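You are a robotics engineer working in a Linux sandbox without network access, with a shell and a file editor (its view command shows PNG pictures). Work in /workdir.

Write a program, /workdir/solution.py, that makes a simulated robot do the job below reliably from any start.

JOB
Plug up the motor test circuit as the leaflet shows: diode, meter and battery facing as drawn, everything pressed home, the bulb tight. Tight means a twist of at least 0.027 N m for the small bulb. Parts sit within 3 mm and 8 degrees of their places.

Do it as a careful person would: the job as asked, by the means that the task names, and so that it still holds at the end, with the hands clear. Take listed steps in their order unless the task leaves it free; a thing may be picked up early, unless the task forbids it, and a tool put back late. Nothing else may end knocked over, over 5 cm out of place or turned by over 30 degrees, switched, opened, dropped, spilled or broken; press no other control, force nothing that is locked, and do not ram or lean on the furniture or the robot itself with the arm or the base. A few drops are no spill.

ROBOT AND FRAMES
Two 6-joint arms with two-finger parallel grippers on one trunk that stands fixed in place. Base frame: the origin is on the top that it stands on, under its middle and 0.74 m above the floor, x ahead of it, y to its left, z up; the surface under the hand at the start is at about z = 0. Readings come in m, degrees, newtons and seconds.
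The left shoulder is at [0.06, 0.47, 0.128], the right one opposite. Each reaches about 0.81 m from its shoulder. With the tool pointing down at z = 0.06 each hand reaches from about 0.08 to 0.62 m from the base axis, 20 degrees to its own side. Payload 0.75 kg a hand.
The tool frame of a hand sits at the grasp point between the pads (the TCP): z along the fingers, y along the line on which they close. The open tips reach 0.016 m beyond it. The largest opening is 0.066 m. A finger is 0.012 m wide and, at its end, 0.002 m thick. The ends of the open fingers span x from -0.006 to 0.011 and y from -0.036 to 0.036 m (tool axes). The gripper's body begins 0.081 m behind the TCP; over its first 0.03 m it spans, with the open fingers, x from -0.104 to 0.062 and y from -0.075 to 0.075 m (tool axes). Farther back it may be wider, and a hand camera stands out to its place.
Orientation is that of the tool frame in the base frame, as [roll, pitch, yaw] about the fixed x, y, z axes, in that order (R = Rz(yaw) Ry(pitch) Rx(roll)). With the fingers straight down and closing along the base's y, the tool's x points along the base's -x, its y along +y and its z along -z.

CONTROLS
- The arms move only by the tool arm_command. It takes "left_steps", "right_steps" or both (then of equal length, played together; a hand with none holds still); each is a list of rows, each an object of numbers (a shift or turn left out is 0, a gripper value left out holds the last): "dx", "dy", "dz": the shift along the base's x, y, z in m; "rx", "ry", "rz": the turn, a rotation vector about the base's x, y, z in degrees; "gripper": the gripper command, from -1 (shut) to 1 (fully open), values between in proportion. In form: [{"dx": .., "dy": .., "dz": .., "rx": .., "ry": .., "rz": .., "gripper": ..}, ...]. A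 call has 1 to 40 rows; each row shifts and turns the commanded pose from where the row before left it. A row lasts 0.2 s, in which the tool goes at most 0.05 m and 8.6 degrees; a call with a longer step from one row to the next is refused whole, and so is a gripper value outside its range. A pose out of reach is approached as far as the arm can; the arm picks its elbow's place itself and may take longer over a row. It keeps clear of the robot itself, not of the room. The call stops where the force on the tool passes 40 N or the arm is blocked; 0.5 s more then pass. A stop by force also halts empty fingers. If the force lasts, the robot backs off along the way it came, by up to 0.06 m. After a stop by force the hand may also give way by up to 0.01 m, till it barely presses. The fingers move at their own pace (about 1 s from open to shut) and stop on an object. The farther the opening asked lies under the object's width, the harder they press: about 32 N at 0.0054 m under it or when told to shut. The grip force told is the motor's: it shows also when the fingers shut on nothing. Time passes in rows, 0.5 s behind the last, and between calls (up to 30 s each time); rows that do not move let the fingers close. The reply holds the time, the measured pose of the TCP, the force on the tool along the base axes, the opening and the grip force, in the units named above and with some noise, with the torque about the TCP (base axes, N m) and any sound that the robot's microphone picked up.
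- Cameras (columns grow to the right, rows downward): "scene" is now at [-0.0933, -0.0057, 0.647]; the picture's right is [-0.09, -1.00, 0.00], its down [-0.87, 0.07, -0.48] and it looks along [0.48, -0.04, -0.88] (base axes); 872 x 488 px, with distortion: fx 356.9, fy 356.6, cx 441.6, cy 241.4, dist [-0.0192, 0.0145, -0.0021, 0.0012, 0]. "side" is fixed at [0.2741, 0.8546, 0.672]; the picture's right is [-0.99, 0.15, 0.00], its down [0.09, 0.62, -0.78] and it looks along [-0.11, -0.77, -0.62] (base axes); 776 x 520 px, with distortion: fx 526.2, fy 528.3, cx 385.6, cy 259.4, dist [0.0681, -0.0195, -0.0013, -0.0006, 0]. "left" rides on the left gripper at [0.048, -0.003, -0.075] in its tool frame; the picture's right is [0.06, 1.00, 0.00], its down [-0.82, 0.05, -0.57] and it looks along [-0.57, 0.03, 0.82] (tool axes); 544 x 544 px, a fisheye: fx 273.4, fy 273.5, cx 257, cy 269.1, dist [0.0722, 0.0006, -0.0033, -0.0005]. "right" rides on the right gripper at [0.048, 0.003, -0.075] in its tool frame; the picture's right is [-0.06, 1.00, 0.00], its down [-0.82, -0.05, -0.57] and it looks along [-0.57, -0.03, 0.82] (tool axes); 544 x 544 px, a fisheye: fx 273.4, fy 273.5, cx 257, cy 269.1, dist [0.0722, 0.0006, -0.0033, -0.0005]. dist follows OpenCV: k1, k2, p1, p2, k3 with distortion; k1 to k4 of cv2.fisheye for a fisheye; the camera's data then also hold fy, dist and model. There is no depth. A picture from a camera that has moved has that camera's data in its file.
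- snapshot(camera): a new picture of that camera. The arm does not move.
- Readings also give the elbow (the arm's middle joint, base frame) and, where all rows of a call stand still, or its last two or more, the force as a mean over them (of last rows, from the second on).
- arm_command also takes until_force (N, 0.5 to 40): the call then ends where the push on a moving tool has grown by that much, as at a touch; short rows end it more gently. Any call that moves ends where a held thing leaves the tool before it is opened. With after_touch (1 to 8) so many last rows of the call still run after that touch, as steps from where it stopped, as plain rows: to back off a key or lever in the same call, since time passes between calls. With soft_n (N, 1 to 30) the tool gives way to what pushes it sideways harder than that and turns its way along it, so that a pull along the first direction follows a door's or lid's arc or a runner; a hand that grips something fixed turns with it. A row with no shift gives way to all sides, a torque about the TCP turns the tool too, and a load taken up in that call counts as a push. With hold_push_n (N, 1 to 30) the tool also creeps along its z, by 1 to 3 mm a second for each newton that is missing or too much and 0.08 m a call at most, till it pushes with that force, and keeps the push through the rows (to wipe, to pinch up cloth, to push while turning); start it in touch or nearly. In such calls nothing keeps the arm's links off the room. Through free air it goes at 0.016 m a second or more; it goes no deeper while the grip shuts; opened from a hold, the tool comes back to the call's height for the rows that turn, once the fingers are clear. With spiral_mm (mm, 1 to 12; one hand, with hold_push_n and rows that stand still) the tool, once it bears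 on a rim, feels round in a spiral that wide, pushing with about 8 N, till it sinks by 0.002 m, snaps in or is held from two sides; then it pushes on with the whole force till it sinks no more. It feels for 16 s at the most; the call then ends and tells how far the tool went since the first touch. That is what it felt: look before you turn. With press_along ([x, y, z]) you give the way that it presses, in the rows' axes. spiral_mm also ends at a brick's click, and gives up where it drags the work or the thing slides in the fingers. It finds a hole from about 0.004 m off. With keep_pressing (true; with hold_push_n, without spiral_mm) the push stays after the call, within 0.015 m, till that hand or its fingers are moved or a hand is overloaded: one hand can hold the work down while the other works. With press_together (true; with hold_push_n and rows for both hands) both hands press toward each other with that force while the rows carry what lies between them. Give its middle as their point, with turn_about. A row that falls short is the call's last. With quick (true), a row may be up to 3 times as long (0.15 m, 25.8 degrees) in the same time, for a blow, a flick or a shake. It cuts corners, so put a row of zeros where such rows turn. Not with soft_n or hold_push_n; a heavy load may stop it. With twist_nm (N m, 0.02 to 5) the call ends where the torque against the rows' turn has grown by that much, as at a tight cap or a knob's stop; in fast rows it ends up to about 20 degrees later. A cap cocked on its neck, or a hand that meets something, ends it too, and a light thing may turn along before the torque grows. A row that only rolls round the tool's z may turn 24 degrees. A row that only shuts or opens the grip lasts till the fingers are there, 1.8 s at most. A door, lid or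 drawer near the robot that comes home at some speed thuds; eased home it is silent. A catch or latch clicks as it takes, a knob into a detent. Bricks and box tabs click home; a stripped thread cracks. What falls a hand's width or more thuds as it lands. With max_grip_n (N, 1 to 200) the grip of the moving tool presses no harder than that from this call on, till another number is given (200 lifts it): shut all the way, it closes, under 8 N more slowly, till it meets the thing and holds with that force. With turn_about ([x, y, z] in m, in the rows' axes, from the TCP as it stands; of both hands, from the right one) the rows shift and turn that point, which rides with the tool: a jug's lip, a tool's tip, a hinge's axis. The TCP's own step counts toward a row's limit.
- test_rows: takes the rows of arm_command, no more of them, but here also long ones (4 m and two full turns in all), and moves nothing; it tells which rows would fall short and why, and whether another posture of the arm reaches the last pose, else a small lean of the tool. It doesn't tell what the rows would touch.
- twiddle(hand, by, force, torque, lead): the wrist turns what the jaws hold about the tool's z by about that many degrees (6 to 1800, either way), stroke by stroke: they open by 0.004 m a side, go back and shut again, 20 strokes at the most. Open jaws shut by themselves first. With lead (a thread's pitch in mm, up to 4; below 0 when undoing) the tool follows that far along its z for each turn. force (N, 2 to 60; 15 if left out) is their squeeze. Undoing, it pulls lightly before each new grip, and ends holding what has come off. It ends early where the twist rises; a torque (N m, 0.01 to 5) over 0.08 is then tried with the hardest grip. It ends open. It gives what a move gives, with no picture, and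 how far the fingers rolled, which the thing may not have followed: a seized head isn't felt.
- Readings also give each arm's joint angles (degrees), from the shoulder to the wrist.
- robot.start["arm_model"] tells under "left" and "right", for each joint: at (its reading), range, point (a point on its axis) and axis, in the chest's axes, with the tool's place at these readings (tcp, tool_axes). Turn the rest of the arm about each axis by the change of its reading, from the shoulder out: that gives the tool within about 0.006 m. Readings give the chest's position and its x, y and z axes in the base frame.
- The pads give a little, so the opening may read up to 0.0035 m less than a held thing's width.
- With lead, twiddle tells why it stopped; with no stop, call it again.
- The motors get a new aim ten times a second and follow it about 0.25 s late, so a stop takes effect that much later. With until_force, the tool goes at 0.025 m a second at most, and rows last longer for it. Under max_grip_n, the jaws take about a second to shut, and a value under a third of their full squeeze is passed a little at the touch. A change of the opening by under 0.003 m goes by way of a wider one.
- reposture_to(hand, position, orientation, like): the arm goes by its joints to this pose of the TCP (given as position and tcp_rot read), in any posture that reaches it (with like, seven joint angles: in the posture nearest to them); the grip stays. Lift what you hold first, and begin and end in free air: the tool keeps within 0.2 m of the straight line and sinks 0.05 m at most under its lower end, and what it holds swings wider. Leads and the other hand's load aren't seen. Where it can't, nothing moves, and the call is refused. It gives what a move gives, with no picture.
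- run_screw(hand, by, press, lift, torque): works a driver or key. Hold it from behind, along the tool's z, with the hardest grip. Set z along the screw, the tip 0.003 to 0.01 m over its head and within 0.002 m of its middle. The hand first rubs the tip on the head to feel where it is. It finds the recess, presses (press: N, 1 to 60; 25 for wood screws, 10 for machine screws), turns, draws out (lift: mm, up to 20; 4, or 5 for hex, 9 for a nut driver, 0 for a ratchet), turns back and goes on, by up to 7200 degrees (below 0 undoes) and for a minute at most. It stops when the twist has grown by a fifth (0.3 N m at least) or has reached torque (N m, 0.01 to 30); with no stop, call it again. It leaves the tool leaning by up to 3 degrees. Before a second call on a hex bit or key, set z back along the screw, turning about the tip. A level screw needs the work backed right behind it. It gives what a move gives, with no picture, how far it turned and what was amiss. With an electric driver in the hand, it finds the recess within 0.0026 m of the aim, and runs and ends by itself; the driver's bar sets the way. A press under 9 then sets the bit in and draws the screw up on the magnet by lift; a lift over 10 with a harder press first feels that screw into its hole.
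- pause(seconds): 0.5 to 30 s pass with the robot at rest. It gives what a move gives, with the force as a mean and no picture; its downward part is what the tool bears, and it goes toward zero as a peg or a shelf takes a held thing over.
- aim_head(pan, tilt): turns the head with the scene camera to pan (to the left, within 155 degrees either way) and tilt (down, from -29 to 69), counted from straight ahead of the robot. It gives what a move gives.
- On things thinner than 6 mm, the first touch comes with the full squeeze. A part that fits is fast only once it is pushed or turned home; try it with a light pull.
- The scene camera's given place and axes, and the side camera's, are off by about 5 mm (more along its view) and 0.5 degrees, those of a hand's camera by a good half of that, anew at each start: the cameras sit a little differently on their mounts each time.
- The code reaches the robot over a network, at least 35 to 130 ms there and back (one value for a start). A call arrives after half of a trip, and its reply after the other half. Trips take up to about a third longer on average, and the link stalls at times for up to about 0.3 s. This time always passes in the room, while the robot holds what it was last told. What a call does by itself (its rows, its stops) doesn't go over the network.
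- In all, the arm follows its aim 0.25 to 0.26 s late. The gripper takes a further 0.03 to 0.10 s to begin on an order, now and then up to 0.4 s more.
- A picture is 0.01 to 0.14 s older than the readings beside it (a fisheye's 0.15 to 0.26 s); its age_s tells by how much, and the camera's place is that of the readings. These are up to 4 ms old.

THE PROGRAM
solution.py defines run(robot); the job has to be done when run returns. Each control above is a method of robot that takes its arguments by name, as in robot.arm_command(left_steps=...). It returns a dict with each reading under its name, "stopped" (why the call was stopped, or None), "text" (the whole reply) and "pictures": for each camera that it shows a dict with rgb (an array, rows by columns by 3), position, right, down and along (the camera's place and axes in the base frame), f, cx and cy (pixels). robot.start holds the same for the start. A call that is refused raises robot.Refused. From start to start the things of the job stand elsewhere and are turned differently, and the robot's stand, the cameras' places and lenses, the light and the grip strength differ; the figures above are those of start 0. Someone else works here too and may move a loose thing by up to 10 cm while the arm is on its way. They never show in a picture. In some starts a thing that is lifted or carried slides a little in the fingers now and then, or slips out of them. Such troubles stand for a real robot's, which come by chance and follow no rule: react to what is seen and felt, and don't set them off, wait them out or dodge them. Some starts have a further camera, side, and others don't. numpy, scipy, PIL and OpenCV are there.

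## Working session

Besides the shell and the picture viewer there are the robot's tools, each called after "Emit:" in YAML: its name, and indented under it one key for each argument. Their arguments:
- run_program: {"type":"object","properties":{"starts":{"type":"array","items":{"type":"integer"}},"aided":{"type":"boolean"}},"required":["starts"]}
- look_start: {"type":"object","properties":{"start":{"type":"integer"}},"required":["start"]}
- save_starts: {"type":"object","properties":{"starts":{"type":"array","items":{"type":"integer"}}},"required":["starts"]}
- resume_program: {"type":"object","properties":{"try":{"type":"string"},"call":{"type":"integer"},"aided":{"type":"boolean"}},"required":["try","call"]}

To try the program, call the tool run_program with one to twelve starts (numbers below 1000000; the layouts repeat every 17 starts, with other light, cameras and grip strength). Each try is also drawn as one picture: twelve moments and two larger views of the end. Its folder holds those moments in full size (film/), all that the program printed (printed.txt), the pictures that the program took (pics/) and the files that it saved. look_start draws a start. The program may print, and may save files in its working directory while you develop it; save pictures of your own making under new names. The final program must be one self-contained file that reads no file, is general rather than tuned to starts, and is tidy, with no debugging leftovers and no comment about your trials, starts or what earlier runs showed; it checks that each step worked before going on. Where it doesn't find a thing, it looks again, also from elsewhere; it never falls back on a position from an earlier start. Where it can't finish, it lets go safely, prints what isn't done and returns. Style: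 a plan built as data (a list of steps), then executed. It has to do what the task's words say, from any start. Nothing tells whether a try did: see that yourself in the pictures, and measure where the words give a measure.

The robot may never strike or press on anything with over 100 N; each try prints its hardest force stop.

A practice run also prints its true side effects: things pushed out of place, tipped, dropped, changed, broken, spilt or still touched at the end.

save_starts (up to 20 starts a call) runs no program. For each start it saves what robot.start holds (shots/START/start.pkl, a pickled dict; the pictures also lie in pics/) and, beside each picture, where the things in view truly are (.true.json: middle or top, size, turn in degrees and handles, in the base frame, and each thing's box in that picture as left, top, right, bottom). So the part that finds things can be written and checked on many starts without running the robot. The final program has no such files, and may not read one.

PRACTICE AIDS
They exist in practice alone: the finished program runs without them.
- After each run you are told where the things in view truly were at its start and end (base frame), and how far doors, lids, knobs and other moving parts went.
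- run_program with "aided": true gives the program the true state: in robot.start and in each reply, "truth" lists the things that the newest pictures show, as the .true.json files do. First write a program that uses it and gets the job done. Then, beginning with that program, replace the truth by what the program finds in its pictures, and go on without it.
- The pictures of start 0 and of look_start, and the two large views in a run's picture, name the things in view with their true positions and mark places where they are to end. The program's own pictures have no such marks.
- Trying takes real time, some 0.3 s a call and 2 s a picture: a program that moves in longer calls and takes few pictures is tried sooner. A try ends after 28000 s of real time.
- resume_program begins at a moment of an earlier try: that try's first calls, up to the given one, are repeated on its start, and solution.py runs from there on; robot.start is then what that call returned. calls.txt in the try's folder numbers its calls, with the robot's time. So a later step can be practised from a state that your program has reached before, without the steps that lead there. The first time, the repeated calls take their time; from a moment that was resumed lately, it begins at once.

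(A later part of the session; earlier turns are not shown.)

```bash
cd /workdir; cat dev/src/75_scout* dev/src/80_job* dev/src/90_plan*
```

```text
# ---------------------------------------------------------------- looking about

# For the left hand: the tool's place in mm, and its turns about x, y and z in degrees.
BOARD_VIEWS = [(20, 80, 160, 0, 0, 0), (-20, 70, 130, 0, 0, -80), (0, 50, 130, 0, 0, -150),
               (-30, 40, 150, -50, 0, -90), (-20, 110, 140, 10, -25, -30), (30, 110, 140, 0, 25, 0)]
TABLE_VIEWS = [(80, 250, 170, 0, 0, 0), (80, 400, 170, 0, 0, 0), (-80, 360, 170, 0, 0, 0),
               (-100, 180, 170, 0, 0, 0), (-150, 110, 170, 0, 15, -60)]
HEAD_AIMS = [(0, 62), (20, 55), (-20, 55), (0, 45)]


def believable(fit):
    return fit.score > 40 and fit.share > 0.4


def squared_up(kind, place):
    """The same pose, but for a round part with its x axis level."""
    return place if kind.symmetry else place @ about(Z, np.arctan2(-place[2, 0], place[2, 1]))


class Scout:
    """Calibrates the arms on the board, finds the loose parts and measures how they lie."""

    def __init__(self, rig):
        self.rig, self.survey = rig, None
        self.duds = []
        for arm in rig.arms:
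            rig.follow(arm, [arm.joints_for(parking(arm))])
        benches = (find_board(self.head_view(*aim)) for aim in HEAD_AIMS)
        bench = next((bench for bench in benches if bench is not None), None)
        if bench is None:
            raise Setback("the board is not to be seen")
        self.stand = inverse(bench)
        self.space = Space(rig, self.stand)
        calibrations = [Calibration(arm, self.stand) for arm in rig.arms]
        self.survey = Survey([view for c in calibrations for view in self.calibrate(c)] + [self.overview()])

    def head_view(self, pan, tilt):
        """A view from the head, with the camera's pose in the robot's base frame."""
        self.rig.call("aim_head", pan=pan, tilt=tilt)
        picture = self.rig.robot.snapshot(camera="scene")["pictures"]["scene"]
        return View(picture, given_camera(picture), [200] * 3, slack=8 * MM)

    def overview(self):
        view = self.head_view(*HEAD_AIMS[0])
        view.camera, view.blockers = self.stand @ view.camera, [arm.solid(arm.q) for arm in self.rig.arms]
        view.white = np.float32(np.median(board_white(view), 0))
        return view

    def tour(self, arm, stops, offset=0 * Z):
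        """Gives a view from each of the stops that the arm can get to."""
        for x, y, z, roll, pitch, yaw in stops:
            tool = shift(np.array([x, -arm.side * y, z]) * MM + offset) @ about(X, -arm.side * roll * DEG) \
                @ about(Y, pitch * DEG) @ about(Z, -arm.side * yaw * DEG) @ DOWN
            if np.isfinite(arm.strain(tool)) and self.space.way(arm, tool):
                self.space.travel(arm, tool)
                yield self.rig.look(arm, slack=2 * MM)

    def calibrate(self, calibration):
        """Calibrates an arm on the board's sockets; gives the views that it took of the board and the table."""
        arm, views = calibration.arm, []
        for view in self.tour(arm, BOARD_VIEWS):
            view, points, pixels = registered(roughly_registered(view), (8 * MM, 4 * MM, 1.5 * MM), 30 * WOBBLE)
            if len(points) >= 6:
                calibration.add(arm.q, view, points, pixels)
                views.append(view)
        if len(views) < 3:
            raise Setback(f"the {arm.hand} camera does not make out the board")
        arm.white = np.median(np.vstack([board_white(view) for view in views]), 0)
        for view in views:
            view.white = np.float32(arm.white)
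        calibration.add(None, placed(views[0], arm.eye), *spot_fingertips(arm, views))
        for view in self.tour(arm, TABLE_VIEWS):
            view, points, pixels = registered(view, (5 * MM, 1.5 * MM), 6 * WOBBLE)
            if len(points) >= 4:
                calibration.add(arm.q, view, points, pixels)
            views.append(view)
        self.space.park(arm)
        return views

    def look_round(self, offset):
        """Surveys the whole table anew, from stops that are shifted by the offset."""
        views = []
        for arm in self.rig.arms:
            self.rig.grip(arm, WIDEST)
            views += self.tour(arm, BOARD_VIEWS[:1] + TABLE_VIEWS, offset)
            self.space.park(arm)
        self.survey = Survey(views + [self.overview()])

    def close_views(self, point):
        """Two close views of a point, by the arm that is best placed for it."""
        (cost, tools), arm = min(((self.space.viewpoints(arm, point), arm) for arm in self.rig.arms), key=lambda o: o[0][0])
        if not np.isfinite(cost):
            raise Setback("no camera can be brought near")
        self.rig.grip(arm, WIDEST)
        views = []
        for tool in tools:
            self.space.travel(arm, tool)
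            views.append(self.rig.look(arm))
        return views

    def inspect(self, kind, point, views):
        """Notes the part of this kind, or of its colour, that the views show near the point."""
        fit, kind = max(((search_pose(k, views, point), k) for k in KINDS if k.colour == kind.colour), key=lambda o: o[0].score)
        part = Part(kind, squared_up(kind, fit.place), views)
        if believable(fit) and self.space.taken().gaps(part.core) > 0:
            self.space.loose.append(part)
        else:
            self.duds.append(point)

    def follow_leads(self, kind, count, survey, most):
        """Inspects the likeliest spots of a survey until so many loose parts of the kind are known."""
        leads = survey.leads(kind, self.space.taken()) if len(self.space.lying(kind)) < count else []
        leads.sort(key=lambda lead: 30 * sum(np.linalg.norm(lead[0] - dud) < 15 * MM for dud in self.duds) - lead[1])
        for point, _ in leads[:count + most]:
            if len(self.space.lying(kind)) < count and self.space.taken().gaps(point) > 4 * MM:
                try:
                    self.inspect(kind, point, self.close_views(point))
                except Setback:
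                    self.duds.append(point)

    def find(self, kind, last_seen):
        """Makes sure that a loose part of the kind is known: looks where it was last seen, then all round."""
        if not self.space.lying(kind) and last_seen is not None:
            point = last_seen * [1, 1, 0] + (max(floors_near(last_seen)) + 12 * MM) * Z
            views = self.close_views(point)
            self.inspect(kind, point, views)
            self.follow_leads(kind, 1, Survey(views), 0)
        for offset in (0 * Z, [-0.04, 0.03, -0.02], [0.02, -0.05, 0.02]):
            if not self.space.lying(kind):
                self.look_round(np.array(offset))
                self.follow_leads(kind, 1, self.survey, 3)
        if not self.space.lying(kind):
            raise Setback(f"no {kind.name} is to be found")


# ---------------------------------------------------------------- handling

HALF_TURN = about(Z, np.pi)


def differ(a, b, most_shift, most_turn):
    return distance(a, b) > most_shift or angle(a, b) > most_turn


class Worker:
    """Picks up parts, passes them from hand to hand and sets them in their places."""

    def __init__(self, rig, scout):
        self.rig, self.scout, self.space = rig, scout, scout.space
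        self.last_seen = None

    @property
    def holder(self):
        return next((arm for arm in self.rig.arms if arm.load), None)

    def carry_out(self, step):
        self.last_seen = None
        for _ in range(ATTEMPTS):
            try:
                ends = step.holds(self.rig.arms, grasps_of(step.kind), self.space)
                self.deliver(step, ends, None if self.holder else self.fetch(step, ends))
                return
            except Setback as setback:
                print(f"{step.kind.name}: {setback}")
                self.take_stock()
        raise Setback(f"the {step.kind.name} could not be set in its place")

    def take_stock(self):
        """Notes a part that has slipped out of the fingers."""
        arm = self.holder
        if arm and arm.opening < 0.5 * arm.grasp.width:
            self.last_seen, arm.load = arm.tool[:3, 3], None

    @contextmanager
    def reaching(self, arm):
        """Takes the hand back to where it is now if anything goes wrong, with open fingers unless it has a load."""
        tool, opening = arm.tool, arm.opening
        try:
            yield
        except Setback:
            if not arm.load:
                self.rig.grip(arm, max(opening, arm.opening))
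            self.rig.glide(arm, tool)
            raise

    # ------------------------------------------------------------ taking

    def fetch(self, step, ends):
        """Picks up a part for the step; gives the rest of its route."""
        self.scout.find(step.kind, self.last_seen)
        for part in sorted(self.space.lying(step.kind), key=lambda p: abs(p.core[1] - step.seats[0, 1, 3])):
            starts = bench_holds(self.rig.arms, grasps_of(part.kind), [part.place], self.space.obstacles([part]))
            _, route = cheapest_route(part.kind, self.rig.arms, starts, ends, self.space.skyline())
            if route:
                self.pick(part, route[0])
                return route[1:]
        raise Setback("no way to take it")

    def pick(self, part, hold):
        arm, rig = hold.arm, self.rig
        self.space.travel(arm, hold.tool @ shift(-45 * MM * Z))
        rig.grip(arm, hold.opening)
        self.space.loose.remove(part)
        self.last_seen = part.core
        view = rig.look(arm, slack=0.2 * MM)
        firm = firmness(np.eye(4), (3, 3, 0.7), (1, 1, 3))
        fit = refit(part.kind, [view], part.place, firm)
        if not believable(fit) or differ(fit.place, part.place, 4 * MM, 8 * DEG):
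            raise Setback("it is not where it was")
        for earlier in part.views:
            earlier.slack = 1.2 * MM
        part.place = hold.place = refit(part.kind, [*part.views, view], part.place, firm).place
        with self.reaching(arm):
            rig.approach(arm, hold.tool, hold.tool[:3, 2])
            self.shut_on(arm, hold.grasp, part)
        rig.glide(arm, shift(45 * MM * Z) @ arm.tool, 10 * MM)

    def shut_on(self, arm, grasp, part):
        """Shuts the fingers on a part whose pose is known, and takes it as the load if it is between them."""
        self.rig.grip(arm, 0, part.kind.squeeze)
        if not grasp.width - 4.5 * MM < arm.opening < grasp.width + 2.5 * MM:
            raise Setback("the fingers missed it")
        place = inverse(arm.tool) @ part.place
        across = place[:3, :3] @ grasp.tool[:3, 1]
        contact = apply(place, grasp.contact)
        place = shift(contact * [1, 0, 1]) @ pose(turn(np.cross(across, Y))) @ shift(-contact) @ place
        arm.load, arm.grasp = Part(part.kind, place, sureness=part.sureness), grasp

    def check_load(self, arm, view):
        """Measures how the part lies in the hand and which way it faces; lays it down if it is not made out."""
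        load, tool = arm.load, view.camera @ inverse(arm.eye)
        fit = search_grip(load.kind, view, tool, tool @ load.place)
        if load.kind.symmetry == 1:
            other = refit(load.kind, [view], fit.place @ HALF_TURN, firmness(tool, (3, 1, 3), (2, 8, 2)))
            load.sureness += fit.score - other.score
            if load.sureness < 0:
                fit, load.sureness = other, -load.sureness
        if not believable(fit) or abs(arm.opening - arm.grasp.width) > 4.5 * MM:
            self.lay_down(arm)
            raise Setback("it is not in the hand as it was")
        load.place = inverse(tool) @ fit.place

    def lay_down(self, arm):
        """Lays what the hand holds on a free spot of the table."""
        self.take_stock()
        if arm.load:
            self.space.travel(arm, self.space.free_spot(arm))
            self.rig.bear_down(arm, 2)
            self.last_seen = arm.tool[:3, 3]
            self.let_go(arm, arm.opening + 12 * MM)

    def let_go(self, arm, opening):
        arm.load = None
        self.rig.grip(arm, opening)
        self.rig.glide(arm, arm.tool @ shift(-55 * MM * Z))

    # ------------------------------------------------------------ carrying

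    def deliver(self, step, ends, route):
        """Takes the held part along its route and sets it in place; plans anew whenever it has slid."""
        for _ in range(12):
            arm = self.holder
            view = self.rig.look(arm, slack=0.15 * MM)
            if view.eye[2] < 0.25:
                view, _, _ = registered(view, (3 * MM, 1.5 * MM), 2 * WOBBLE)
            self.check_load(arm, view)
            if not route or differ(inverse(arm.load.place), arm.grasp.tool, 3 * MM, 6 * DEG):
                route = self.route_onward(arm, step, ends)
            lift = step.stroke + 22 * MM if len(route) == 1 else 0
            tool = shift(lift * Z) @ route[0].place @ inverse(arm.load.place)
            if differ(arm.tool, tool, 20 * MM, 8 * DEG):
                self.space.travel(arm, tool)
            elif len(route) > 1:
                self.pass_over(arm, route.pop(0), view)
            else:
                return self.insert(step, route[0], view)
        raise Setback("it does not stay put in the fingers")

    def route_onward(self, arm, step, ends):
        """The cheapest route for the part as it now lies in the hand; lays it down if there is none."""
        tool = inverse(arm.load.place)
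        arm.grasp = Grasp(tool, arm.grasp.width, apply(tool @ inverse(arm.grasp.tool), arm.grasp.contact))
        start = Hold(arm, arm.grasp, arm.tool @ arm.load.place)
        direct = step.holds([arm], [arm.grasp], self.space)
        for hold in direct:
            hold.cost += 0.1 * np.abs(arm.joints_for(hold.tool) - arm.q).max()
        _, route = cheapest_route(step.kind, self.rig.arms, [start], direct + ends, self.space.skyline())
        if not route:
            self.lay_down(arm)
            raise Setback("no way to its place from this grasp")
        return route[1:]

    def pass_over(self, giver, hold, own):
        """Hands the part over, with the view of it that the giver has just taken."""
        taker, rig, load = hold.arm, self.rig, giver.load
        self.space.travel(taker, giver.tool @ load.place @ hold.grasp.tool @ shift(-55 * MM * Z))
        rig.grip(taker, hold.opening)
        own.slack = 2 * MM
        place = own.camera @ inverse(giver.eye) @ load.place
        with self.reaching(taker):
            for stages in ((25 * MM,), (10 * MM, 3 * MM, 0)):
                fit = refit(load.kind, [own, rig.look(taker, slack=0.2 * MM)], place, firmness(place, [2.5] * 3, [1] * 3))
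                if not believable(fit):
                    raise Setback(f"the {taker.hand} camera does not see it")
                goal = fit.place @ hold.grasp.tool
                rig.approach(taker, goal, goal[:3, 2], stages)
            self.shut_on(taker, hold.grasp, Part(load.kind, fit.place, sureness=load.sureness))
        self.let_go(giver, giver.grasp.width + 2 * PASS_GAPE)

    # ------------------------------------------------------------ setting in place

    def insert(self, step, hold, view):
        arm, rig, kind = hold.arm, self.rig, step.kind
        bias = arm.tool @ arm.eye @ inverse(view.camera)
        home = bias @ hold.place @ inverse(arm.load.place)
        with self.reaching(arm):
            rig.approach(arm, shift((step.stroke + 2 * MM) * Z) @ home, -Z)
            snapped = rig.bear_down(arm, step.push, spiral_mm=3)
            if not snapped and not step.twist and arm.tool[2, 3] - home[2, 3] < step.stroke - 2 * MM:
                snapped = rig.bear_down(arm, 1.4 * step.push, spiral_mm=1)
            if not snapped and arm.tool[2, 3] - home[2, 3] > step.stroke - 2 * MM:
                raise Setback("it did not go in")
        if step.twist:
            self.screw_in(arm, step)
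        self.last_seen = hold.place[:3, 3]
        self.let_go(arm, hold.opening)
        view, _, _ = registered(rig.look(arm, slack=0.3 * MM), (3 * MM, 1.5 * MM), 2 * WOBBLE)
        fit = refit(kind, [view], hold.place, firmness(hold.place, (1, 1, 3), (3, 3, 3)))
        if not believable(fit) or differ(fit.place, hold.place, 3 * MM, 6 * DEG):
            raise Setback("it does not sit in its place")
        self.space.seated.append(Part(kind, hold.place))

    def screw_in(self, arm, step):
        for _ in range(3):
            reply = self.rig.call("twiddle", hand=arm.hand, by=1080, force=step.kind.squeeze, torque=step.twist, lead=1.8)
            arm.slacken()
            if reply["stopped"]:
                break


# ---------------------------------------------------------------- the plan

ATTEMPTS = 7


@dataclass
class Step:
    """Sets a part over a socket; rows run from far to near and columns from left to right.

    The part ends at the level above the board, facing as given, a stroke below its first touch.
    It is pushed home with a force in newtons and, given a twist in newton metres, screwed tight.
    """
    kind: Kind
    row: int
    column: int
    facing: float = -90 * DEG
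    level: float = 0.0
    stroke: float = 13.8 * MM
    push: float = 22
    twist: float = 0.0

    @property
    def seats(self):
        """All the poses in which the part is in its place."""
        count = 12 if self.level else self.kind.symmetry
        return shift(SOCKETS[self.row, self.column] + self.level * Z) @ about(Z, self.facing + np.arange(count) * 2 * np.pi / count)

    def holds(self, arms, grasps, space):
        return bench_holds(arms, grasps, self.seats, space.obstacles(), (5 if self.twist else 50) * DEG)


PLAN = [
    Step(LINK, 0, 3),
    Step(LINK, 1, 0),
    Step(LINK, 1, 3),
    Step(LINK, 2, 2),
    Step(DIODE, 0, 2, facing=90 * DEG),
    Step(RESISTOR, 1, 2),
    Step(METER, 0, 0),
    Step(HOLDER, 1, 1),
    Step(BULB, 1, 1, level=27 * MM, stroke=8 * MM, push=5, twist=0.04),
    Step(CONTROL, 2, 3),
    Step(FUSE, 2, 1),
    Step(KNOB, 2, 3, level=22 * MM, stroke=10 * MM),
    Step(MOTOR, 0, 1),
    Step(PROPELLER, 0, 1, level=59 * MM, stroke=7 * MM, push=15),
    Step(BATTERY, 2, 0),
]


def run(robot):
    rig, worker, to_do = Rig(robot), None, list(PLAN)
    try:
        scout = Scout(rig)
        worker = Worker(rig, scout)
        for kind in KINDS:
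            scout.follow_leads(kind, sum(step.kind is kind for step in PLAN), scout.survey, 2)
        while to_do:
            worker.carry_out(to_do[0])
            to_do.pop(0)
    except Setback as setback:
        print(f"Giving up: {setback}. Not done: {', '.join(step.kind.name for step in to_do)}.")
    try:
        for arm in rig.arms if worker else ():
            worker.lay_down(arm)
            worker.space.park(arm)
    except Setback as setback:
        print(f"The hands could not be taken clear: {setback}.")
```

```bash
cd /workdir; cat dev/head.txt dev/trace.py dev/t4.py dev/t5.py dev/calls.py dev/sheet.py dev/build.py dev/evplan.py; ls runs
```

```text
import sys,importlib.util,traceback,time
def _load(name,path):
    sp=importlib.util.spec_from_file_location(name,path);m=importlib.util.module_from_spec(sp);sys.modules[name]=m;sp.loader.exec_module(m);return m
tr=_load('trace_dev','/workdir/dev/trace.py');sol=_load('sol','/workdir/dev/sol.py');tr.install(sol);log=tr.log
from sol import *
"""Dev instrumentation: logs calls and fits of a built solution module."""
import os;os.environ['OPENBLAS_NUM_THREADS']='1'
import time,pickle,functools,traceback,sys
import numpy as np,cv2
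cv2.setNumThreads(1)
np.set_printoptions(suppress=True,linewidth=220,precision=1)
S={'t':0,'n':0,'img':0,'robot':None,'truth':{}}
def log(*a):
    with open('trace.txt','a') as f:print('%3d %5.1f'%(S['n'],S['t']),*a,file=f)
def slim(m,v):
    import copy;w=copy.copy(v);w.rgb=cv2.imencode('.png',v.rgb)[1];return w
def draw(m,kind,place,view,n=260):
    c=m.apply(place,kind.body.middle);p=m.Patch(view,c,kind.body.radius-8e-3);im=(255*np.clip(p.light**.4545*.85,0,1)**.75).astype(np.uint8);f=n/im.shape[0];im=cv2.resize(im,(n,n),interpolation=cv2.INTER_CUBIC)
    o=m.Outline(kind.body,place,p,np.zeros(2),4)
    if len(o.points):
        for (u,v),r in zip((o.start+.5)*f-.5,o.rim):
            if 0<=u<n-1 and 0<=v<n-1:im[int(round(v)),int(round(u))]=(255,0,255) if r else(0,255,255)
    return im
def err(m,a,b,frame=None):
    R=np.eye(3) if frame is None else frame[:3,:3].T
    return '%s %s'%(R@(a-b)[:3,3]*1000,np.degrees(R@m.turn_vector(a@m.inverse(b))))
def show(m,tag,kind,place,views,text=''):
    S['img']+=1;ims=[draw(m,kind,place,v) for v in views];cv2.putText(ims[0],'%d %s %s'%(S['img'],tag,text),(2,12),0,.42,(255,0,0))
    os.makedirs('f',exist_ok=True);cv2.imwrite('f/%03d.jpg'%S['img'],np.hstack(ims)[:,:,::-1]);return S['img']
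T0=time.time()
def checkpoint(m,w,step):
    os.makedirs('c',exist_ok=True);K=m.KINDS.index
    d=dict(n=S['n'],step=m.PLAN.index(step),stand=w.scout.stand,arms=[{k:v for k,v in a.__dict__.items() if k not in('load','grasp')} for a in w.rig.arms],
           loose=[(K(p.kind),p.place,[slim(m,v) for v in p.views]) for p in w.space.loose],seated=[(K(p.kind),p.place) for p in w.space.seated])
    pickle.dump(d,open('c/%03d.pkl'%S['n'],'wb'))
def restore(m,robot,path):
    d=pickle.load(open(path,'rb'));rig=object.__new__(m.Rig);rig.robot=robot;rig.arms=[]
    for a in d['arms']:x=object.__new__(m.Arm);x.__dict__.update(a,load=None,grasp=None);rig.arms.append(x)
    sc=object.__new__(m.Scout);sc.rig,sc.stand,sc.duds,sc.survey=rig,d['stand'],[],None;sc.space=m.Space(rig,sc.stand)
    for k,p,V in d['loose']:
        for v in V:v.rgb=cv2.imdecode(v.rgb,1)
        sc.space.loose.append(m.Part(m.KINDS[k],p,V))
    sc.space.seated=[m.Part(m.KINDS[k],p) for k,p in d['seated']];S['n']=d['n'];return m.Worker(rig,sc),d['step']
def install(m):
    def wrap(owner,name):
        def deco(g):
            f=getattr(owner,name);setattr(owner,name,functools.wraps(f)(lambda *a,**k:g(f,*a,**k)))
        return deco
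    @wrap(m.Rig,'call')
    def _(f,self,control,**k):
        r=f(self,control,**k);S['t']=r['time'];S['n']+=1;S['reply']=r
        with open('calls.pkl','ab') as g:pickle.dump((control,k,{a:b for a,b in r.items() if a not in('pictures','text','arm_model')}),g)
        extra=[l for l in r['text'].split('\n') if not l.startswith(('left_','right_','time','chest','head','truth')) and 'allow a turn' not in l and l.strip()]
        if extra or r['stopped']:log('   !',control,[e[:200] for e in extra])
        return r
    @wrap(m.Rig,'look')
    def _(f,self,arm,*a,**k):
        v=f(self,arm,*a,**k);S['n']+=1;return v
    @wrap(m.Scout,'head_view')
    def _(f,*a,**k):
        v=f(*a,**k);S['n']+=1;return v
    @wrap(m.Rig,'follow')
    def _(f,self,arm,c):
        f(self,arm,c);log('  follow',arm.hand,len(c),'q',np.degrees(arm.q).round(),'err',err(m,arm.tool,arm.tool_at(c[-1])))
    @wrap(m.Rig,'glide')
    def _(f,self,arm,g,*a,**k):
        d=m.distance(arm.tool,g);f(self,arm,g,*a,**k);log('  glide',arm.hand,'%.0f'%(d*1000),'err',err(m,arm.tool,g),'dq',np.round(np.degrees(arm.q-arm.joints_for(g)),2).tolist())
    @wrap(m.Rig,'bear_down')
    def _(f,self,arm,push,**k):
        T=arm.tool;r=f(self,arm,push,**k);log('  bear',arm.hand,push,k,'snap' if r else '-','went',err(m,arm.tool,T),'open %.1f'%(arm.opening*1000),'part z %.1f'%(1000*(arm.tool@arm.load.place)[2,3]));return r
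    @wrap(m.Rig,'grip')
    def _(f,self,arm,o,*a,**k):
        T={x:x.tool for x in self.arms};f(self,arm,o,*a,**k);log('  grip',arm.hand,'%.1f -> %.1f'%(o*1000,arm.opening*1000),arm.squeeze,'moved',*[(x.tool-T[x])[:3,3]*1000 for x in self.arms])
    def keep(name,o):
        os.makedirs('d',exist_ok=True);pickle.dump(o,open('d/%03d_%s.pkl'%(S['img'],name),'wb'))
    @wrap(m,'search_pose')
    def _(f,kind,views,point,*a,**k):
        t=time.process_time();b=f(kind,views,point,*a,**k);i=show(m,'search',kind,b.place,views,'%d %.2f'%(max(b.score,-999),b.share))
        log(' search #%d'%i,kind.name,'at',m.apply(b.place,kind.core)*1000,'tilt %.0f'%np.degrees(np.arccos(np.clip(b.place[2,2],-1,1))),'score %.0f share %.2f'%(b.score,b.share),'cpu %.1f'%(time.process_time()-t))
        keep('search',(kind.name,[slim(m,v) for v in views],point,b.place));return b
    @wrap(m,'refit')
    def _(f,kind,views,place,firm,*a,**k):
        b=f(kind,views,place,firm,*a,**k);i=show(m,'refit',kind,b.place,views,'%d %.2f'%(max(b.score,-999),b.share))
        log(' refit #%d'%i,kind.name,'moved',err(m,b.place@m.shift(kind.core),place@m.shift(kind.core)),'score %.0f share %.2f len %.0f'%(b.score,b.share,b.length))
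        keep('refit',(kind.name,[slim(m,v) for v in views],place,firm,b.place));return b
    @wrap(m,'search_grip')
    def _(f,kind,view,tool,place,*a,**k):
        b=f(kind,view,tool,place,*a,**k);i=show(m,'grip',kind,b.place,[view],'%d %.2f'%(max(b.score,-999),b.share))
        log(' inhand #%d'%i,kind.name,'moved(tool)',err(m,b.place@m.shift(kind.core),place@m.shift(kind.core),tool),'score %.0f share %.2f len %.0f'%(b.score,b.share,b.length))
        keep('grip',(kind.name,[slim(m,view)],tool,place,b.place));return b
    @wrap(m.Survey,'leads')
    def _(f,self,kind,*a,**k):
        t=time.process_time();r=f(self,kind,*a,**k);log(' leads',kind.name,len(r),*['(%.0f,%.0f):%.0f'%(p[0]*1000,p[1]*1000,s) for p,s in sorted(r,key=lambda x:-x[1])[:6]],'cpu %.1f'%(time.process_time()-t));return r
    @wrap(m.Worker,'carry_out')
    def _(f,self,step):
        log('=====',step.kind.name,step.row,step.column,'cpu %.0f wall %.0f'%(time.process_time(),time.time()-T0));checkpoint(m,self,step);return f(self,step)
    @wrap(m,'cheapest_route')
    def _(f,kind,arms,a,b,*x,**k):
        c,route=f(kind,arms,a,b,*x,**k)
        log(' route',kind.name,len(a),len(b),'cost %.1f'%c,' '.join('%s/w%d/l%d/c%.1f+%.1f/g%.1f'%(h.arm.hand[0],h.grasp.width*1000+.5,np.degrees(np.arccos(-h.tool[2,2]*.99999)),h.grasp.cost,h.cost,h.gape*1000) for h in route or []));return c,route
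    @wrap(m,'registered')
    def _(f,view,*a,**k):
        r=f(view,*a,**k);c=r[1].mean(0) if len(r[1]) else np.zeros(3);log('  registered',len(r[1]),(m.apply(r[0].camera@m.inverse(view.camera),c)-c)*1000);return r
    old=m.Setback.__init__
    def init(self,*a):old(self,*a);log('SETBACK',*a)
    m.Setback.__init__=init
import sys,importlib.util,traceback,time
def _load(name,path):
    sp=importlib.util.spec_from_file_location(name,path);m=importlib.util.module_from_spec(sp);sys.modules[name]=m;sp.loader.exec_module(m);return m
tr=_load('trace_dev','/workdir/dev/trace.py');sol=_load('sol','/workdir/dev/sol.py');tr.install(sol);log=tr.log
from sol import *
import pickle
def run(robot):
    sol.PLAN[:]=[s for s in sol.PLAN if s.kind in(HOLDER,BULB,CONTROL,KNOB,MOTOR,PROPELLER)];sol.ATTEMPTS=2
    try:
        rig=Rig(robot);sc=Scout(rig);w=Worker(rig,sc);sp=sc.space
        for kind in KINDS:sc.follow_leads(kind,4 if kind is LINK else 1,sc.survey,2)
        p=sp.lying(PROPELLER)[0]
        if p.place[2,2]<0:p.place=p.place@shift(3.75*MM*Z)@about(X,np.pi)@shift(-3.75*MM*Z)
        arm=rig.arms[1];V=[]
        for yaw in range(0,360,30):
            for lean in(62,50):
                T=shift(p.core)@about(Z,yaw*DEG)@about(Y,-lean*DEG)@DOWN@about(Z,np.pi)@shift([-.03,0,-.055])
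                T=[T,shift(p.core)@about(Z,yaw*DEG)@about(Y,-lean*DEG)@DOWN@shift([0,0,-.055])][0]
                if np.isfinite(arm.strain(T)) and sp.obstacles().gaps(arm.cloud(arm.joints_for(T))).min()>.012 and sp.way(arm,T) and len(V)<5:
                    sp.travel(arm,T);V.append(tr.slim(sol,rig.look(arm)));break
        pickle.dump((p.place,V),open('prop.pkl','wb'))
        for step in sol.PLAN:
            try:w.carry_out(step)
            except Setback as e:
                print('FAILED',e)
                if w.holder:w.lay_down(w.holder)
        for arm in rig.arms:sp.park(arm)
    except Exception:log(traceback.format_exc());print(traceback.format_exc()[-500:])
    print('cpu %.0f wall %.0f'%(time.process_time(),time.time()-tr.T0))
import sys,importlib.util,traceback,time
def _load(name,path):
    sp=importlib.util.spec_from_file_location(name,path);m=importlib.util.module_from_spec(sp);sys.modules[name]=m;sp.loader.exec_module(m);return m
tr=_load('trace_dev','/workdir/dev/trace.py');sol=_load('sol','/workdir/dev/sol.py');tr.install(sol);log=tr.log
from sol import *
def run(robot):
    w,_=tr.restore(sol,robot,'/workdir/runs/013_start1/c/161.pkl');rig=w.rig;arm=rig.arms[0]
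    for a in rig.arms:a.read(robot.start);a.slacken()
    def truth():
        t=robot.snapshot(camera='scene')['truth'];return [(x['centre'],x['yaw'],x['tilt'],x['foot_top_z']) for x in t if x['name']=='small bulb']
    rig.grip(arm,.026);axis=SOCKETS[1,1];log(truth())
    def at(q6,z):
        T=shift(axis*[1,1,0]+z*Z)@DOWN;q=arm.joints_for(T);q[5]=q6*DEG;return arm.tool_at(q)
    for n,force in enumerate((4,4,4,4,4,4,8,12,20,32)):
        q=arm.joints_for(at(0,.088));q[5]=arm.q[5];rig.glide(arm,arm.tool_at(q));rig.glide(arm,at(-60,.088)) if abs(arm.q[5]+60*DEG)<2.5 else (rig.glide(arm,at(30,.088)),rig.glide(arm,at(-60,.088)))
        v=registered(rig.look(arm),(3*MM,1.5*MM),2*WOBBLE)[0];P=shift(axis+.030*Z);f=sol.refit(BULB,[v],P,firmness(P,(.3,.3,3),(1,1,1)))
        rig.approach(arm,at(-60,.080),-Z,(0,));rig.grip(arm,0,force);out=[]
        for k in range(6):
            r=rig.call('arm_command',left_steps=[{'rz':-15}]*2+[{'dx':0}]*2);out.append('%.2f'%r['left_wrist_torque'][2]+(r.get('heard') or ''))
        arm.aim=arm.q
        log('STROKE',n,force,arm.squeeze,'q6 %.0f'%np.degrees(arm.q[5]),*out,r['left_force'],truth(),'vis z %.1f'%(f.place[2,3]*1000))
        rig.grip(arm,.026)
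import pickle,sys,numpy as np
f=open(f'/workdir/runs/{sys.argv[1]}/calls.pkl','rb');a,b=int(sys.argv[2]),int(sys.argv[3]);n=0;h=sys.argv[4]
while True:
    try:c,k,r=pickle.load(f)
    except EOFError:break
    n+=1
    if a<=n<=b:
        rows=k.get(h+'_steps',[]);tot={x:round(sum(q.get(x,0) for q in rows)*(1000 if x[0]=='d' else 1),1) for x in('dx','dy','dz','rz')}
        print(n,r['time'],c[:6],len(rows),list(tot.values()),np.round(np.array(r[h+'_position'])*1000,1),r[h+'_joint angles'],'F',r[h+'_force'],'Tz',r[h+'_wrist_torque'][2],r[h+'_opening'],r[h+'_grasp_force'],r.get('heard',''))
import sys,glob,cv2,numpy as np
# sheet.py RUN first last [width]
fs=[f for f in sorted(glob.glob(f'/workdir/runs/{sys.argv[1]}/f/*.jpg')) if int(sys.argv[2])<=int(f[-7:-4])<=int(sys.argv[3])]
W=1560;rows=[[]]
for f in fs:
    im=cv2.imread(f)
    if sum(i.shape[1] for i in rows[-1])+im.shape[1]>W:rows.append([])
    rows[-1].append(im)
cv2.imwrite('/workdir/v/a.png',np.vstack([np.pad(np.hstack(r),((0,0),(0,W-sum(i.shape[1] for i in r)),(0,0))) for r in rows]))
import glob,sys
src=''.join(open(f).read() for f in sorted(glob.glob('/workdir/dev/src/*.py'))).rstrip()+'\n'
open('/workdir/dev/sol.py','w').write(src)
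if len(sys.argv)>1:open('/workdir/solution.py','w').write(src)
from dbg import *
from multiprocessing import Pool
FITS=pickle.load(open('/workdir/data/fits.pkl','rb'))
NAME={k.name:k for k in KIND.values()}
def one(k):
    rig,sp=setup(k);sp.loose=[Part(NAME[f['name']],squared_up(NAME[f['name']],f['place'])) for f in FITS if f['k']==k];out=[]
    for step in PLAN:
        kind=step.kind;P=sp.lying(kind)
        if P:
            p=min(P,key=lambda p:abs(p.core[1]-step.seats[0,1,3]));t0=time.process_time();G=grasps_of(kind);t1=time.process_time()
            a=bench_holds(rig.arms,G,[p.place],sp.obstacles([p]));b=step.holds(rig.arms,G,sp);t2=time.process_time()
            c,route=cheapest_route(kind,rig.arms,a,b,sp.skyline());t3=time.process_time()
            s='%2d %-13s a%4d b%4d tilt%4d cost %.1f t %.1f %.1f %.1f '%(k,kind.name,len(a),len(b),np.degrees(np.arccos(np.clip(p.place[2,2],-1,1))),c,t1-t0,t2-t1,t3-t2)
            if route:s+=' '.join('%s/w%d/l%d/c%.1f+%.1f'%(h.arm.hand[0],h.grasp.width*1000+.5,np.degrees(np.arccos(-h.tool[2,2]*.99999)),h.grasp.cost,h.cost) for h in route)
            else:s+=str(p.core*1000)
            out.append(s);sp.loose.remove(p)
        sp.seated.append(Part(kind,step.seats[0]))
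    return out
if __name__=='__main__':
    for o in Pool(2).imap(one,eval(sys.argv[1])):print('\n'.join(o))
002_start1
003_start0
004_start0
005_start0
005_start3
006_start0
006_start1
006_start2
006_start3
006_start4
006_start5
007_start10
007_start11
007_start12
007_start13
007_start14
007_start15
007_start16
007_start6
007_start7
007_start8
007_start9
008_start0
008_start3
008_start7
009_start0
009_start1
010_start0
010_start1
010_start2
011_start0
012_start17
012_start18
012_start19
012_start20
012_start21
012_start22
012_start23
012_start24
012_start25
013_start1
013_start2
014_start1
015_start1
```

```bash
cd /workdir; cat runs/015_start1/trace.txt | cut -c1-260 | head -40; python3 dev/calls.py 015_start1 1 24 left
```

```text
162 315.1   grip left 26.0 -> 26.3 0.1 moved [-0.2 -0.  -0.1] [-0.   0.   0.1]
162 315.1 [([0.29, -0.016, 0.071], 100.0, 1, [0.057, 0.086])]
163 316.0   glide left 7 err [ 0.5 -0.4  5.4] [-0.4 -0.3 -0. ] dq [0.01, -0.5, -0.14, -0.1, 0.1, -0.02]
164 321.2   glide left 5 err [1.5 0.3 0.4] [0.4 0.7 0.1] dq [-0.34, 0.67, -1.28, 0.49, 1.24, -0.33]
165 321.2   registered 9 [ 0.2 -0.9 -0.3]
165 321.2  refit #1 bulb moved [ 0.  -0.2  1.1] [ 0.4  0.2 -0. ] score 123 share 0.99 len 56
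166 322.5   glide left 9 err [ 0.3 -2.9  0.4] [ 0.2 -0.2  0.1] dq [0.2, 0.84, -1.59, -0.26, 0.89, 0.29]
167 323.3   glide left 3 err [ 0.1 -0.3 -3.8] [0.2 0.1 0.1] dq [-0.0, 0.4, 0.02, 0.02, -0.2, 0.05]
168 324.1   glide left 4 err [-0.1  0.3  0.9] [-0.2 -0.1  0.1] dq [-0.0, -0.32, 0.42, -0.01, -0.32, 0.06]
169 325.6   grip left 0.0 -> 14.6 3.3 moved [0.6 0.7 0.5] [-0.1 -0.  -0. ]
173 330.7    ! arm_command ['left hand out of reach, approached as far as the arm can: row 2 (row 2: joint 6 at its end (1 is at the shoulder); short by 0.001 m and 6.0 degrees)']
174 331.4    ! arm_command ['left hand out of reach, approached as far as the arm can: row 1 (row 1: joint 6 at its end (1 is at the shoulder); short by 0.001 m and 15.0 degrees)']
175 332.2    ! arm_command ['left hand out of reach, approached as far as the arm can: row 1 (row 1: joint 6 at its end (1 is at the shoulder); short by 0.001 m and 15.0 degrees)']
175 332.2 STROKE 0 4 3.3 q6 -175 0.04 0.07 0.00 0.05 -0.02 0.01 [-10.5, 21.8, -4.7] [([0.286, -0.01, 0.091], -14.0, 4, [0.077, 0.106])] vis z 67.1
176 333.7   grip left 26.0 -> 25.6 0.0 moved [-0.2 -0.2  0. ] [ 0. -0.  0.]
177 334.8   glide left 14 err [ -1.    0.6 -11.1] [ 0.9  0.5 -0.4] dq [0.05, 1.05, 0.26, 0.04, -0.25, -0.33]
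178 339.8   glide left 11 err [2.1 0.2 3.9] [-0.2 -0.2  0.3] dq [-0.16, -0.17, -0.45, -0.15, 0.35, 0.12]
179 339.8   registered 9 [-0.  -0.4 -0.4]
179 339.8  refit #2 bulb moved [-0.1  0.1 -1. ] [ 0.2  0.2 -0. ] score -67 share 0.31 len 55
180 341.4   glide left 12 err [-1.4 -2.7  2.8] [-0.3 -0.  -0.1] dq [0.23, 0.14, -0.79, 0.08, 0.37, 0.08]
181 342.1   glide left 4 err [ 0.1 -0.5 -1.5] [ 0.  -0.1 -0.1] dq [0.06, 0.13, 0.06, -0.13, -0.23, -0.06]
182 342.9   glide left 2 err [0.7 0.2 1.7] [-0.   0.1  0.1] dq [-0.13, 0.01, -0.34, 0.14, 0.36, -0.09]
183 343.6   glide left 2 err [-0.7 -0.3  0.2] [ 0.1 -0.1 -0. ] dq [0.11, 0.01, -0.06, -0.08, 0.09, 0.08]
184 345.9   grip left 0.0 -> 13.1 4.2 moved [ 0.6  1.6 -1.4] [0. 0. 0.]
185 347.7    ! arm_command ['stopped in row 4 (left hand): the held thing left the tool; the commanded pose is now the measured one']
188 351.4    ! arm_command ['left hand out of reach, approached as far as the arm can: row 2 (row 2: joint 6 at its end (1 is at the shoulder); short by 0.001 m and 5.0 degrees)']
189 352.1    ! arm_command ['left hand out of reach, approached as far as the arm can: row 1 (row 1: joint 6 at its end (1 is at the shoulder); short by 0.001 m and 15.0 degrees)']
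190 352.9    ! arm_command ['left hand out of reach, approached as far as the arm can: row 1 (row 1: joint 6 at its end (1 is at the shoulder); short by 0.001 m and 15.0 degrees)']
190 352.9 STROKE 1 4 2.0 q6 -175 0.01 0.04 0.02 0.06 0.04 0.04 [-9.7, 21.7, -4.6] [([0.355, -0.062, 0.044], 144.0, 90, [0.033, 0.054])] vis z 65.0
191 354.9   grip left 26.0 -> 26.0 0.1 moved [-0.8 -0.1 -0. ] [0. 0. 0.]
192 355.7   glide left 3 err [-1.5 -0.1 -8.8] [ 1.1  0.4 -0.3] dq [0.2, 1.19, -0.43, -0.15, 0.42, -0.13]
193 360.7   glide left 9 err [ 1.6  1.2 -4. ] [ 0.4 -0.1  0.1] dq [-0.1, 0.28, 0.28, -0.29, -0.28, -0.0]
194 360.7   registered 9 [ 0.6 -1.  -0.3]
194 360.7  refit #3 bulb moved [-0.1  0.1 -0.8] [ 0.   0.1 -0. ] score -80 share 0.27 len 56
195 361.6   glide left 5 err [ 0.6 -2.2  4.4] [-0.4 -0.2  0.1] dq [0.06, 0.04, -0.91, -0.02, 0.42, 0.12]
196 362.4   glide left 5 err [ 0.3 -0.8  2.4] [-0.3  0.1  0.1] dq [-0.07, -0.07, -0.33, 0.22, 0.16, -0.04]
197 363.1   glide left 3 err [-0.3  1.1 -2.2] [ 0.2 -0.   0.1] dq [0.02, -0.05, 0.53, -0.12, -0.29, 0.1]
198 363.9   glide left 3 err [-0.   0.1 -0.9] [0.1 0.2 0.1] dq [-0.04, 0.15, -0.09, 0.11, 0.11, 0.0]
199 366.2    ! arm_command ['stopped in row 1 (left hand): the held thing left the tool; the commanded pose is now the measured one']
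199 366.2 SETBACK the left arm was stopped: stopped in row 1 (left hand): the held thing left the tool; the commanded pose is now the measured one
1 315.1 arm_co 1 [0, 0, 0, 0] [291.3 -15.7  80.9] [64.6, 40.4, 0.0, 56.7, -0.1, 82.7, 64.8] F [2.6, -7.3, 1.4] Tz 0.0 0.0263 0.1 
2 316.0 arm_co 1 [-0.6, 2.6, 27.8, 0.2] [290.4 -13.3  92. ] [64.6, 39.2, 0.0, 56.8, -0.1, 83.6, 64.8] F [3.3, -7.6, -4.9] Tz 0.02 0.0263 0.1 
3 321.2 arm_co 23 [0.4, 0.5, -27.6, -125.0] [291.4 -12.6  87. ] [64.2, 40.4, 0.0, 55.6, 0.4, 84.8, -60.3] F [-5.9, 12.7, -0.2] Tz 0.04 0.0263 0.1 
4 322.5 arm_co 3 [-3.4, -1.8, -12.5, 0.0] [290.2 -15.8  79. ] [64.8, 40.8, 0.0, 56.4, -0.3, 83.1, -59.7] F [1.9, -3.0, 5.3] Tz -0.02 0.0263 0.1 
5 323.3 arm_co 1 [1.8, 2.3, 21.9, -0.1] [290.  -13.1  74.8] [64.5, 40.3, 0.0, 58.1, 0.0, 81.9, -60.0] F [10.1, -24.3, 1.0] Tz 0.04 0.0263 0.0 
6 324.1 arm_co 1 [-0.7, 1.5, 3.7, -0.1] [289.8 -12.5  79.5] [64.5, 39.6, 0.0, 58.4, 0.0, 81.9, -60.0] F [9.8, -21.6, -0.1] Tz -0.01 0.0263 0.0 
7 325.6 arm_co 1 [0, 0, 0, 0] [290.4 -11.8  80. ] [64.4, 39.5, 0.0, 58.5, 0.0, 82.0, -60.3] F [7.1, -16.3, 0.8] Tz 0.01 0.0146 3.3 
8 327.0 arm_co 4 [0, 0, 0, -30] [291.1 -10.7  80.7] [63.8, 39.5, 0.0, 58.4, 1.3, 82.3, -90.7] F [-0.8, 1.5, -1.0] Tz 0.04 0.0146 3.0 
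9 328.4 arm_co 4 [0, 0, 0, -30] [289.2 -10.4  90.1] [63.6, 39.5, 0.0, 56.7, 2.3, 84.7, -121.2] F [-6.2, 13.2, -4.2] Tz 0.07 0.0146 3.2 
10 329.7 arm_co 4 [0, 0, 0, -30] [289.2 -11.2  98.7] [63.5, 40.0, 0.0, 54.0, 2.8, 87.3, -151.5] F [-4.3, 6.5, 1.1] Tz 0.0 0.0146 3.2 
11 330.7 arm_co 4 [0, 0, 0, -30] [289.7 -10.5  99.8] [63.7, 40.8, 0.0, 52.5, 2.2, 89.0, -174.7] F [-10.8, 22.0, -4.3] Tz 0.05 0.0146 3.3 
12 331.4 arm_co 4 [0, 0, 0, -30] [289.4 -10.7 100.1] [63.7, 40.8, 0.0, 52.4, 2.2, 89.1, -174.9] F [-7.5, 14.9, -1.9] Tz -0.02 0.0146 3.3 
13 332.2 arm_co 4 [0, 0, 0, -30] [288.  -11.9 100. ] [63.9, 41.2, 0.0, 51.7, 2.0, 89.6, -175.0] F [-10.5, 21.8, -4.7] Tz 0.01 0.0146 3.3 
14 333.7 arm_co 1 [0, 0, 0, 0] [287.8 -12.1 100. ] [63.9, 41.2, 0.0, 51.7, 2.0, 89.6, -175.0] F [-1.5, 1.0, 0.5] Tz -0.01 0.0256 0.0 
15 334.8 arm_co 3 [1.2, -1.3, -4.4, -0.5] [288.9 -12.2  75.5] [64.6, 40.7, 0.0, 57.2, 0.0, 83.3, -175.3] F [11.8, -24.0, 1.2] Tz -0.03 0.0256 0.2 
16 339.8 arm_co 22 [3.8, -0.8, 15.4, 115.5] [292.  -12.7  90.5] [64.4, 39.5, 0.0, 56.5, -0.2, 83.9, -59.9] F [6.3, -13.8, -1.0] Tz -0.02 0.0256 0.1 
17 341.4 arm_co 4 [-5.1, -1.4, -32.8, -0.9] [288.5 -15.6  81.4] [64.8, 40.0, 0.0, 57.3, 0.0, 82.5, -60.0] F [0.3, 1.3, 5.0] Tz 0.01 0.0256 0.1 
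18 342.1 arm_co 1 [5.0, 2.8, 19.6, 0.4] [290.  -13.3  77.1] [64.6, 40.0, 0.0, 58.2, -0.2, 81.9, -60.1] F [10.8, -23.4, -0.1] Tz 0.04 0.0256 0.0 
19 342.9 arm_co 1 [-0.0, -1.6, 5.8, 0.5] [290.6 -12.7  80.3] [64.5, 40.0, 0.0, 57.6, 0.0, 82.6, -60.1] F [-1.9, 2.4, -7.1] Tz -0.05 0.0256 0.0 
20 343.6 arm_co 1 [-2.9, 0.8, -6.0, -0.3] [289.2 -13.1  78.8] [64.7, 39.9, 0.0, 58.0, -0.2, 82.3, -59.9] F [10.2, -22.3, 1.3] Tz -0.03 0.0256 0.1 
21 345.9 arm_co 1 [0, 0, 0, 0] [289.8 -11.5  77.4] [64.6, 39.6, 0.0, 58.9, -0.4, 81.6, -59.9] F [0.0, 2.6, -0.8] Tz -0.03 0.0131 4.2 
22 347.7 arm_co 4 [0, 0, 0, -30] [290.2 -10.4  78.7] [64.0, 39.5, 0.0, 58.8, 1.0, 81.9, -90.4] F [3.6, -6.1, 2.6] Tz 0.01 0.0006 0.2 
23 349.0 arm_co 4 [0, 0, 0, -30] [290.4 -10.3  82. ] [63.9, 39.5, 0.0, 58.1, 1.3, 82.8, -120.3] F [-9.6, 18.1, -3.7] Tz 0.04 0.0 2.6 
24 350.4 arm_co 4 [0, 0, 0, -30] [291.1  -9.7  84.3] [63.7, 40.0, 0.0, 56.8, 1.6, 84.3, -150.6] F [-9.9, 17.7, -2.7] Tz 0.02 0.0 2.5 
```

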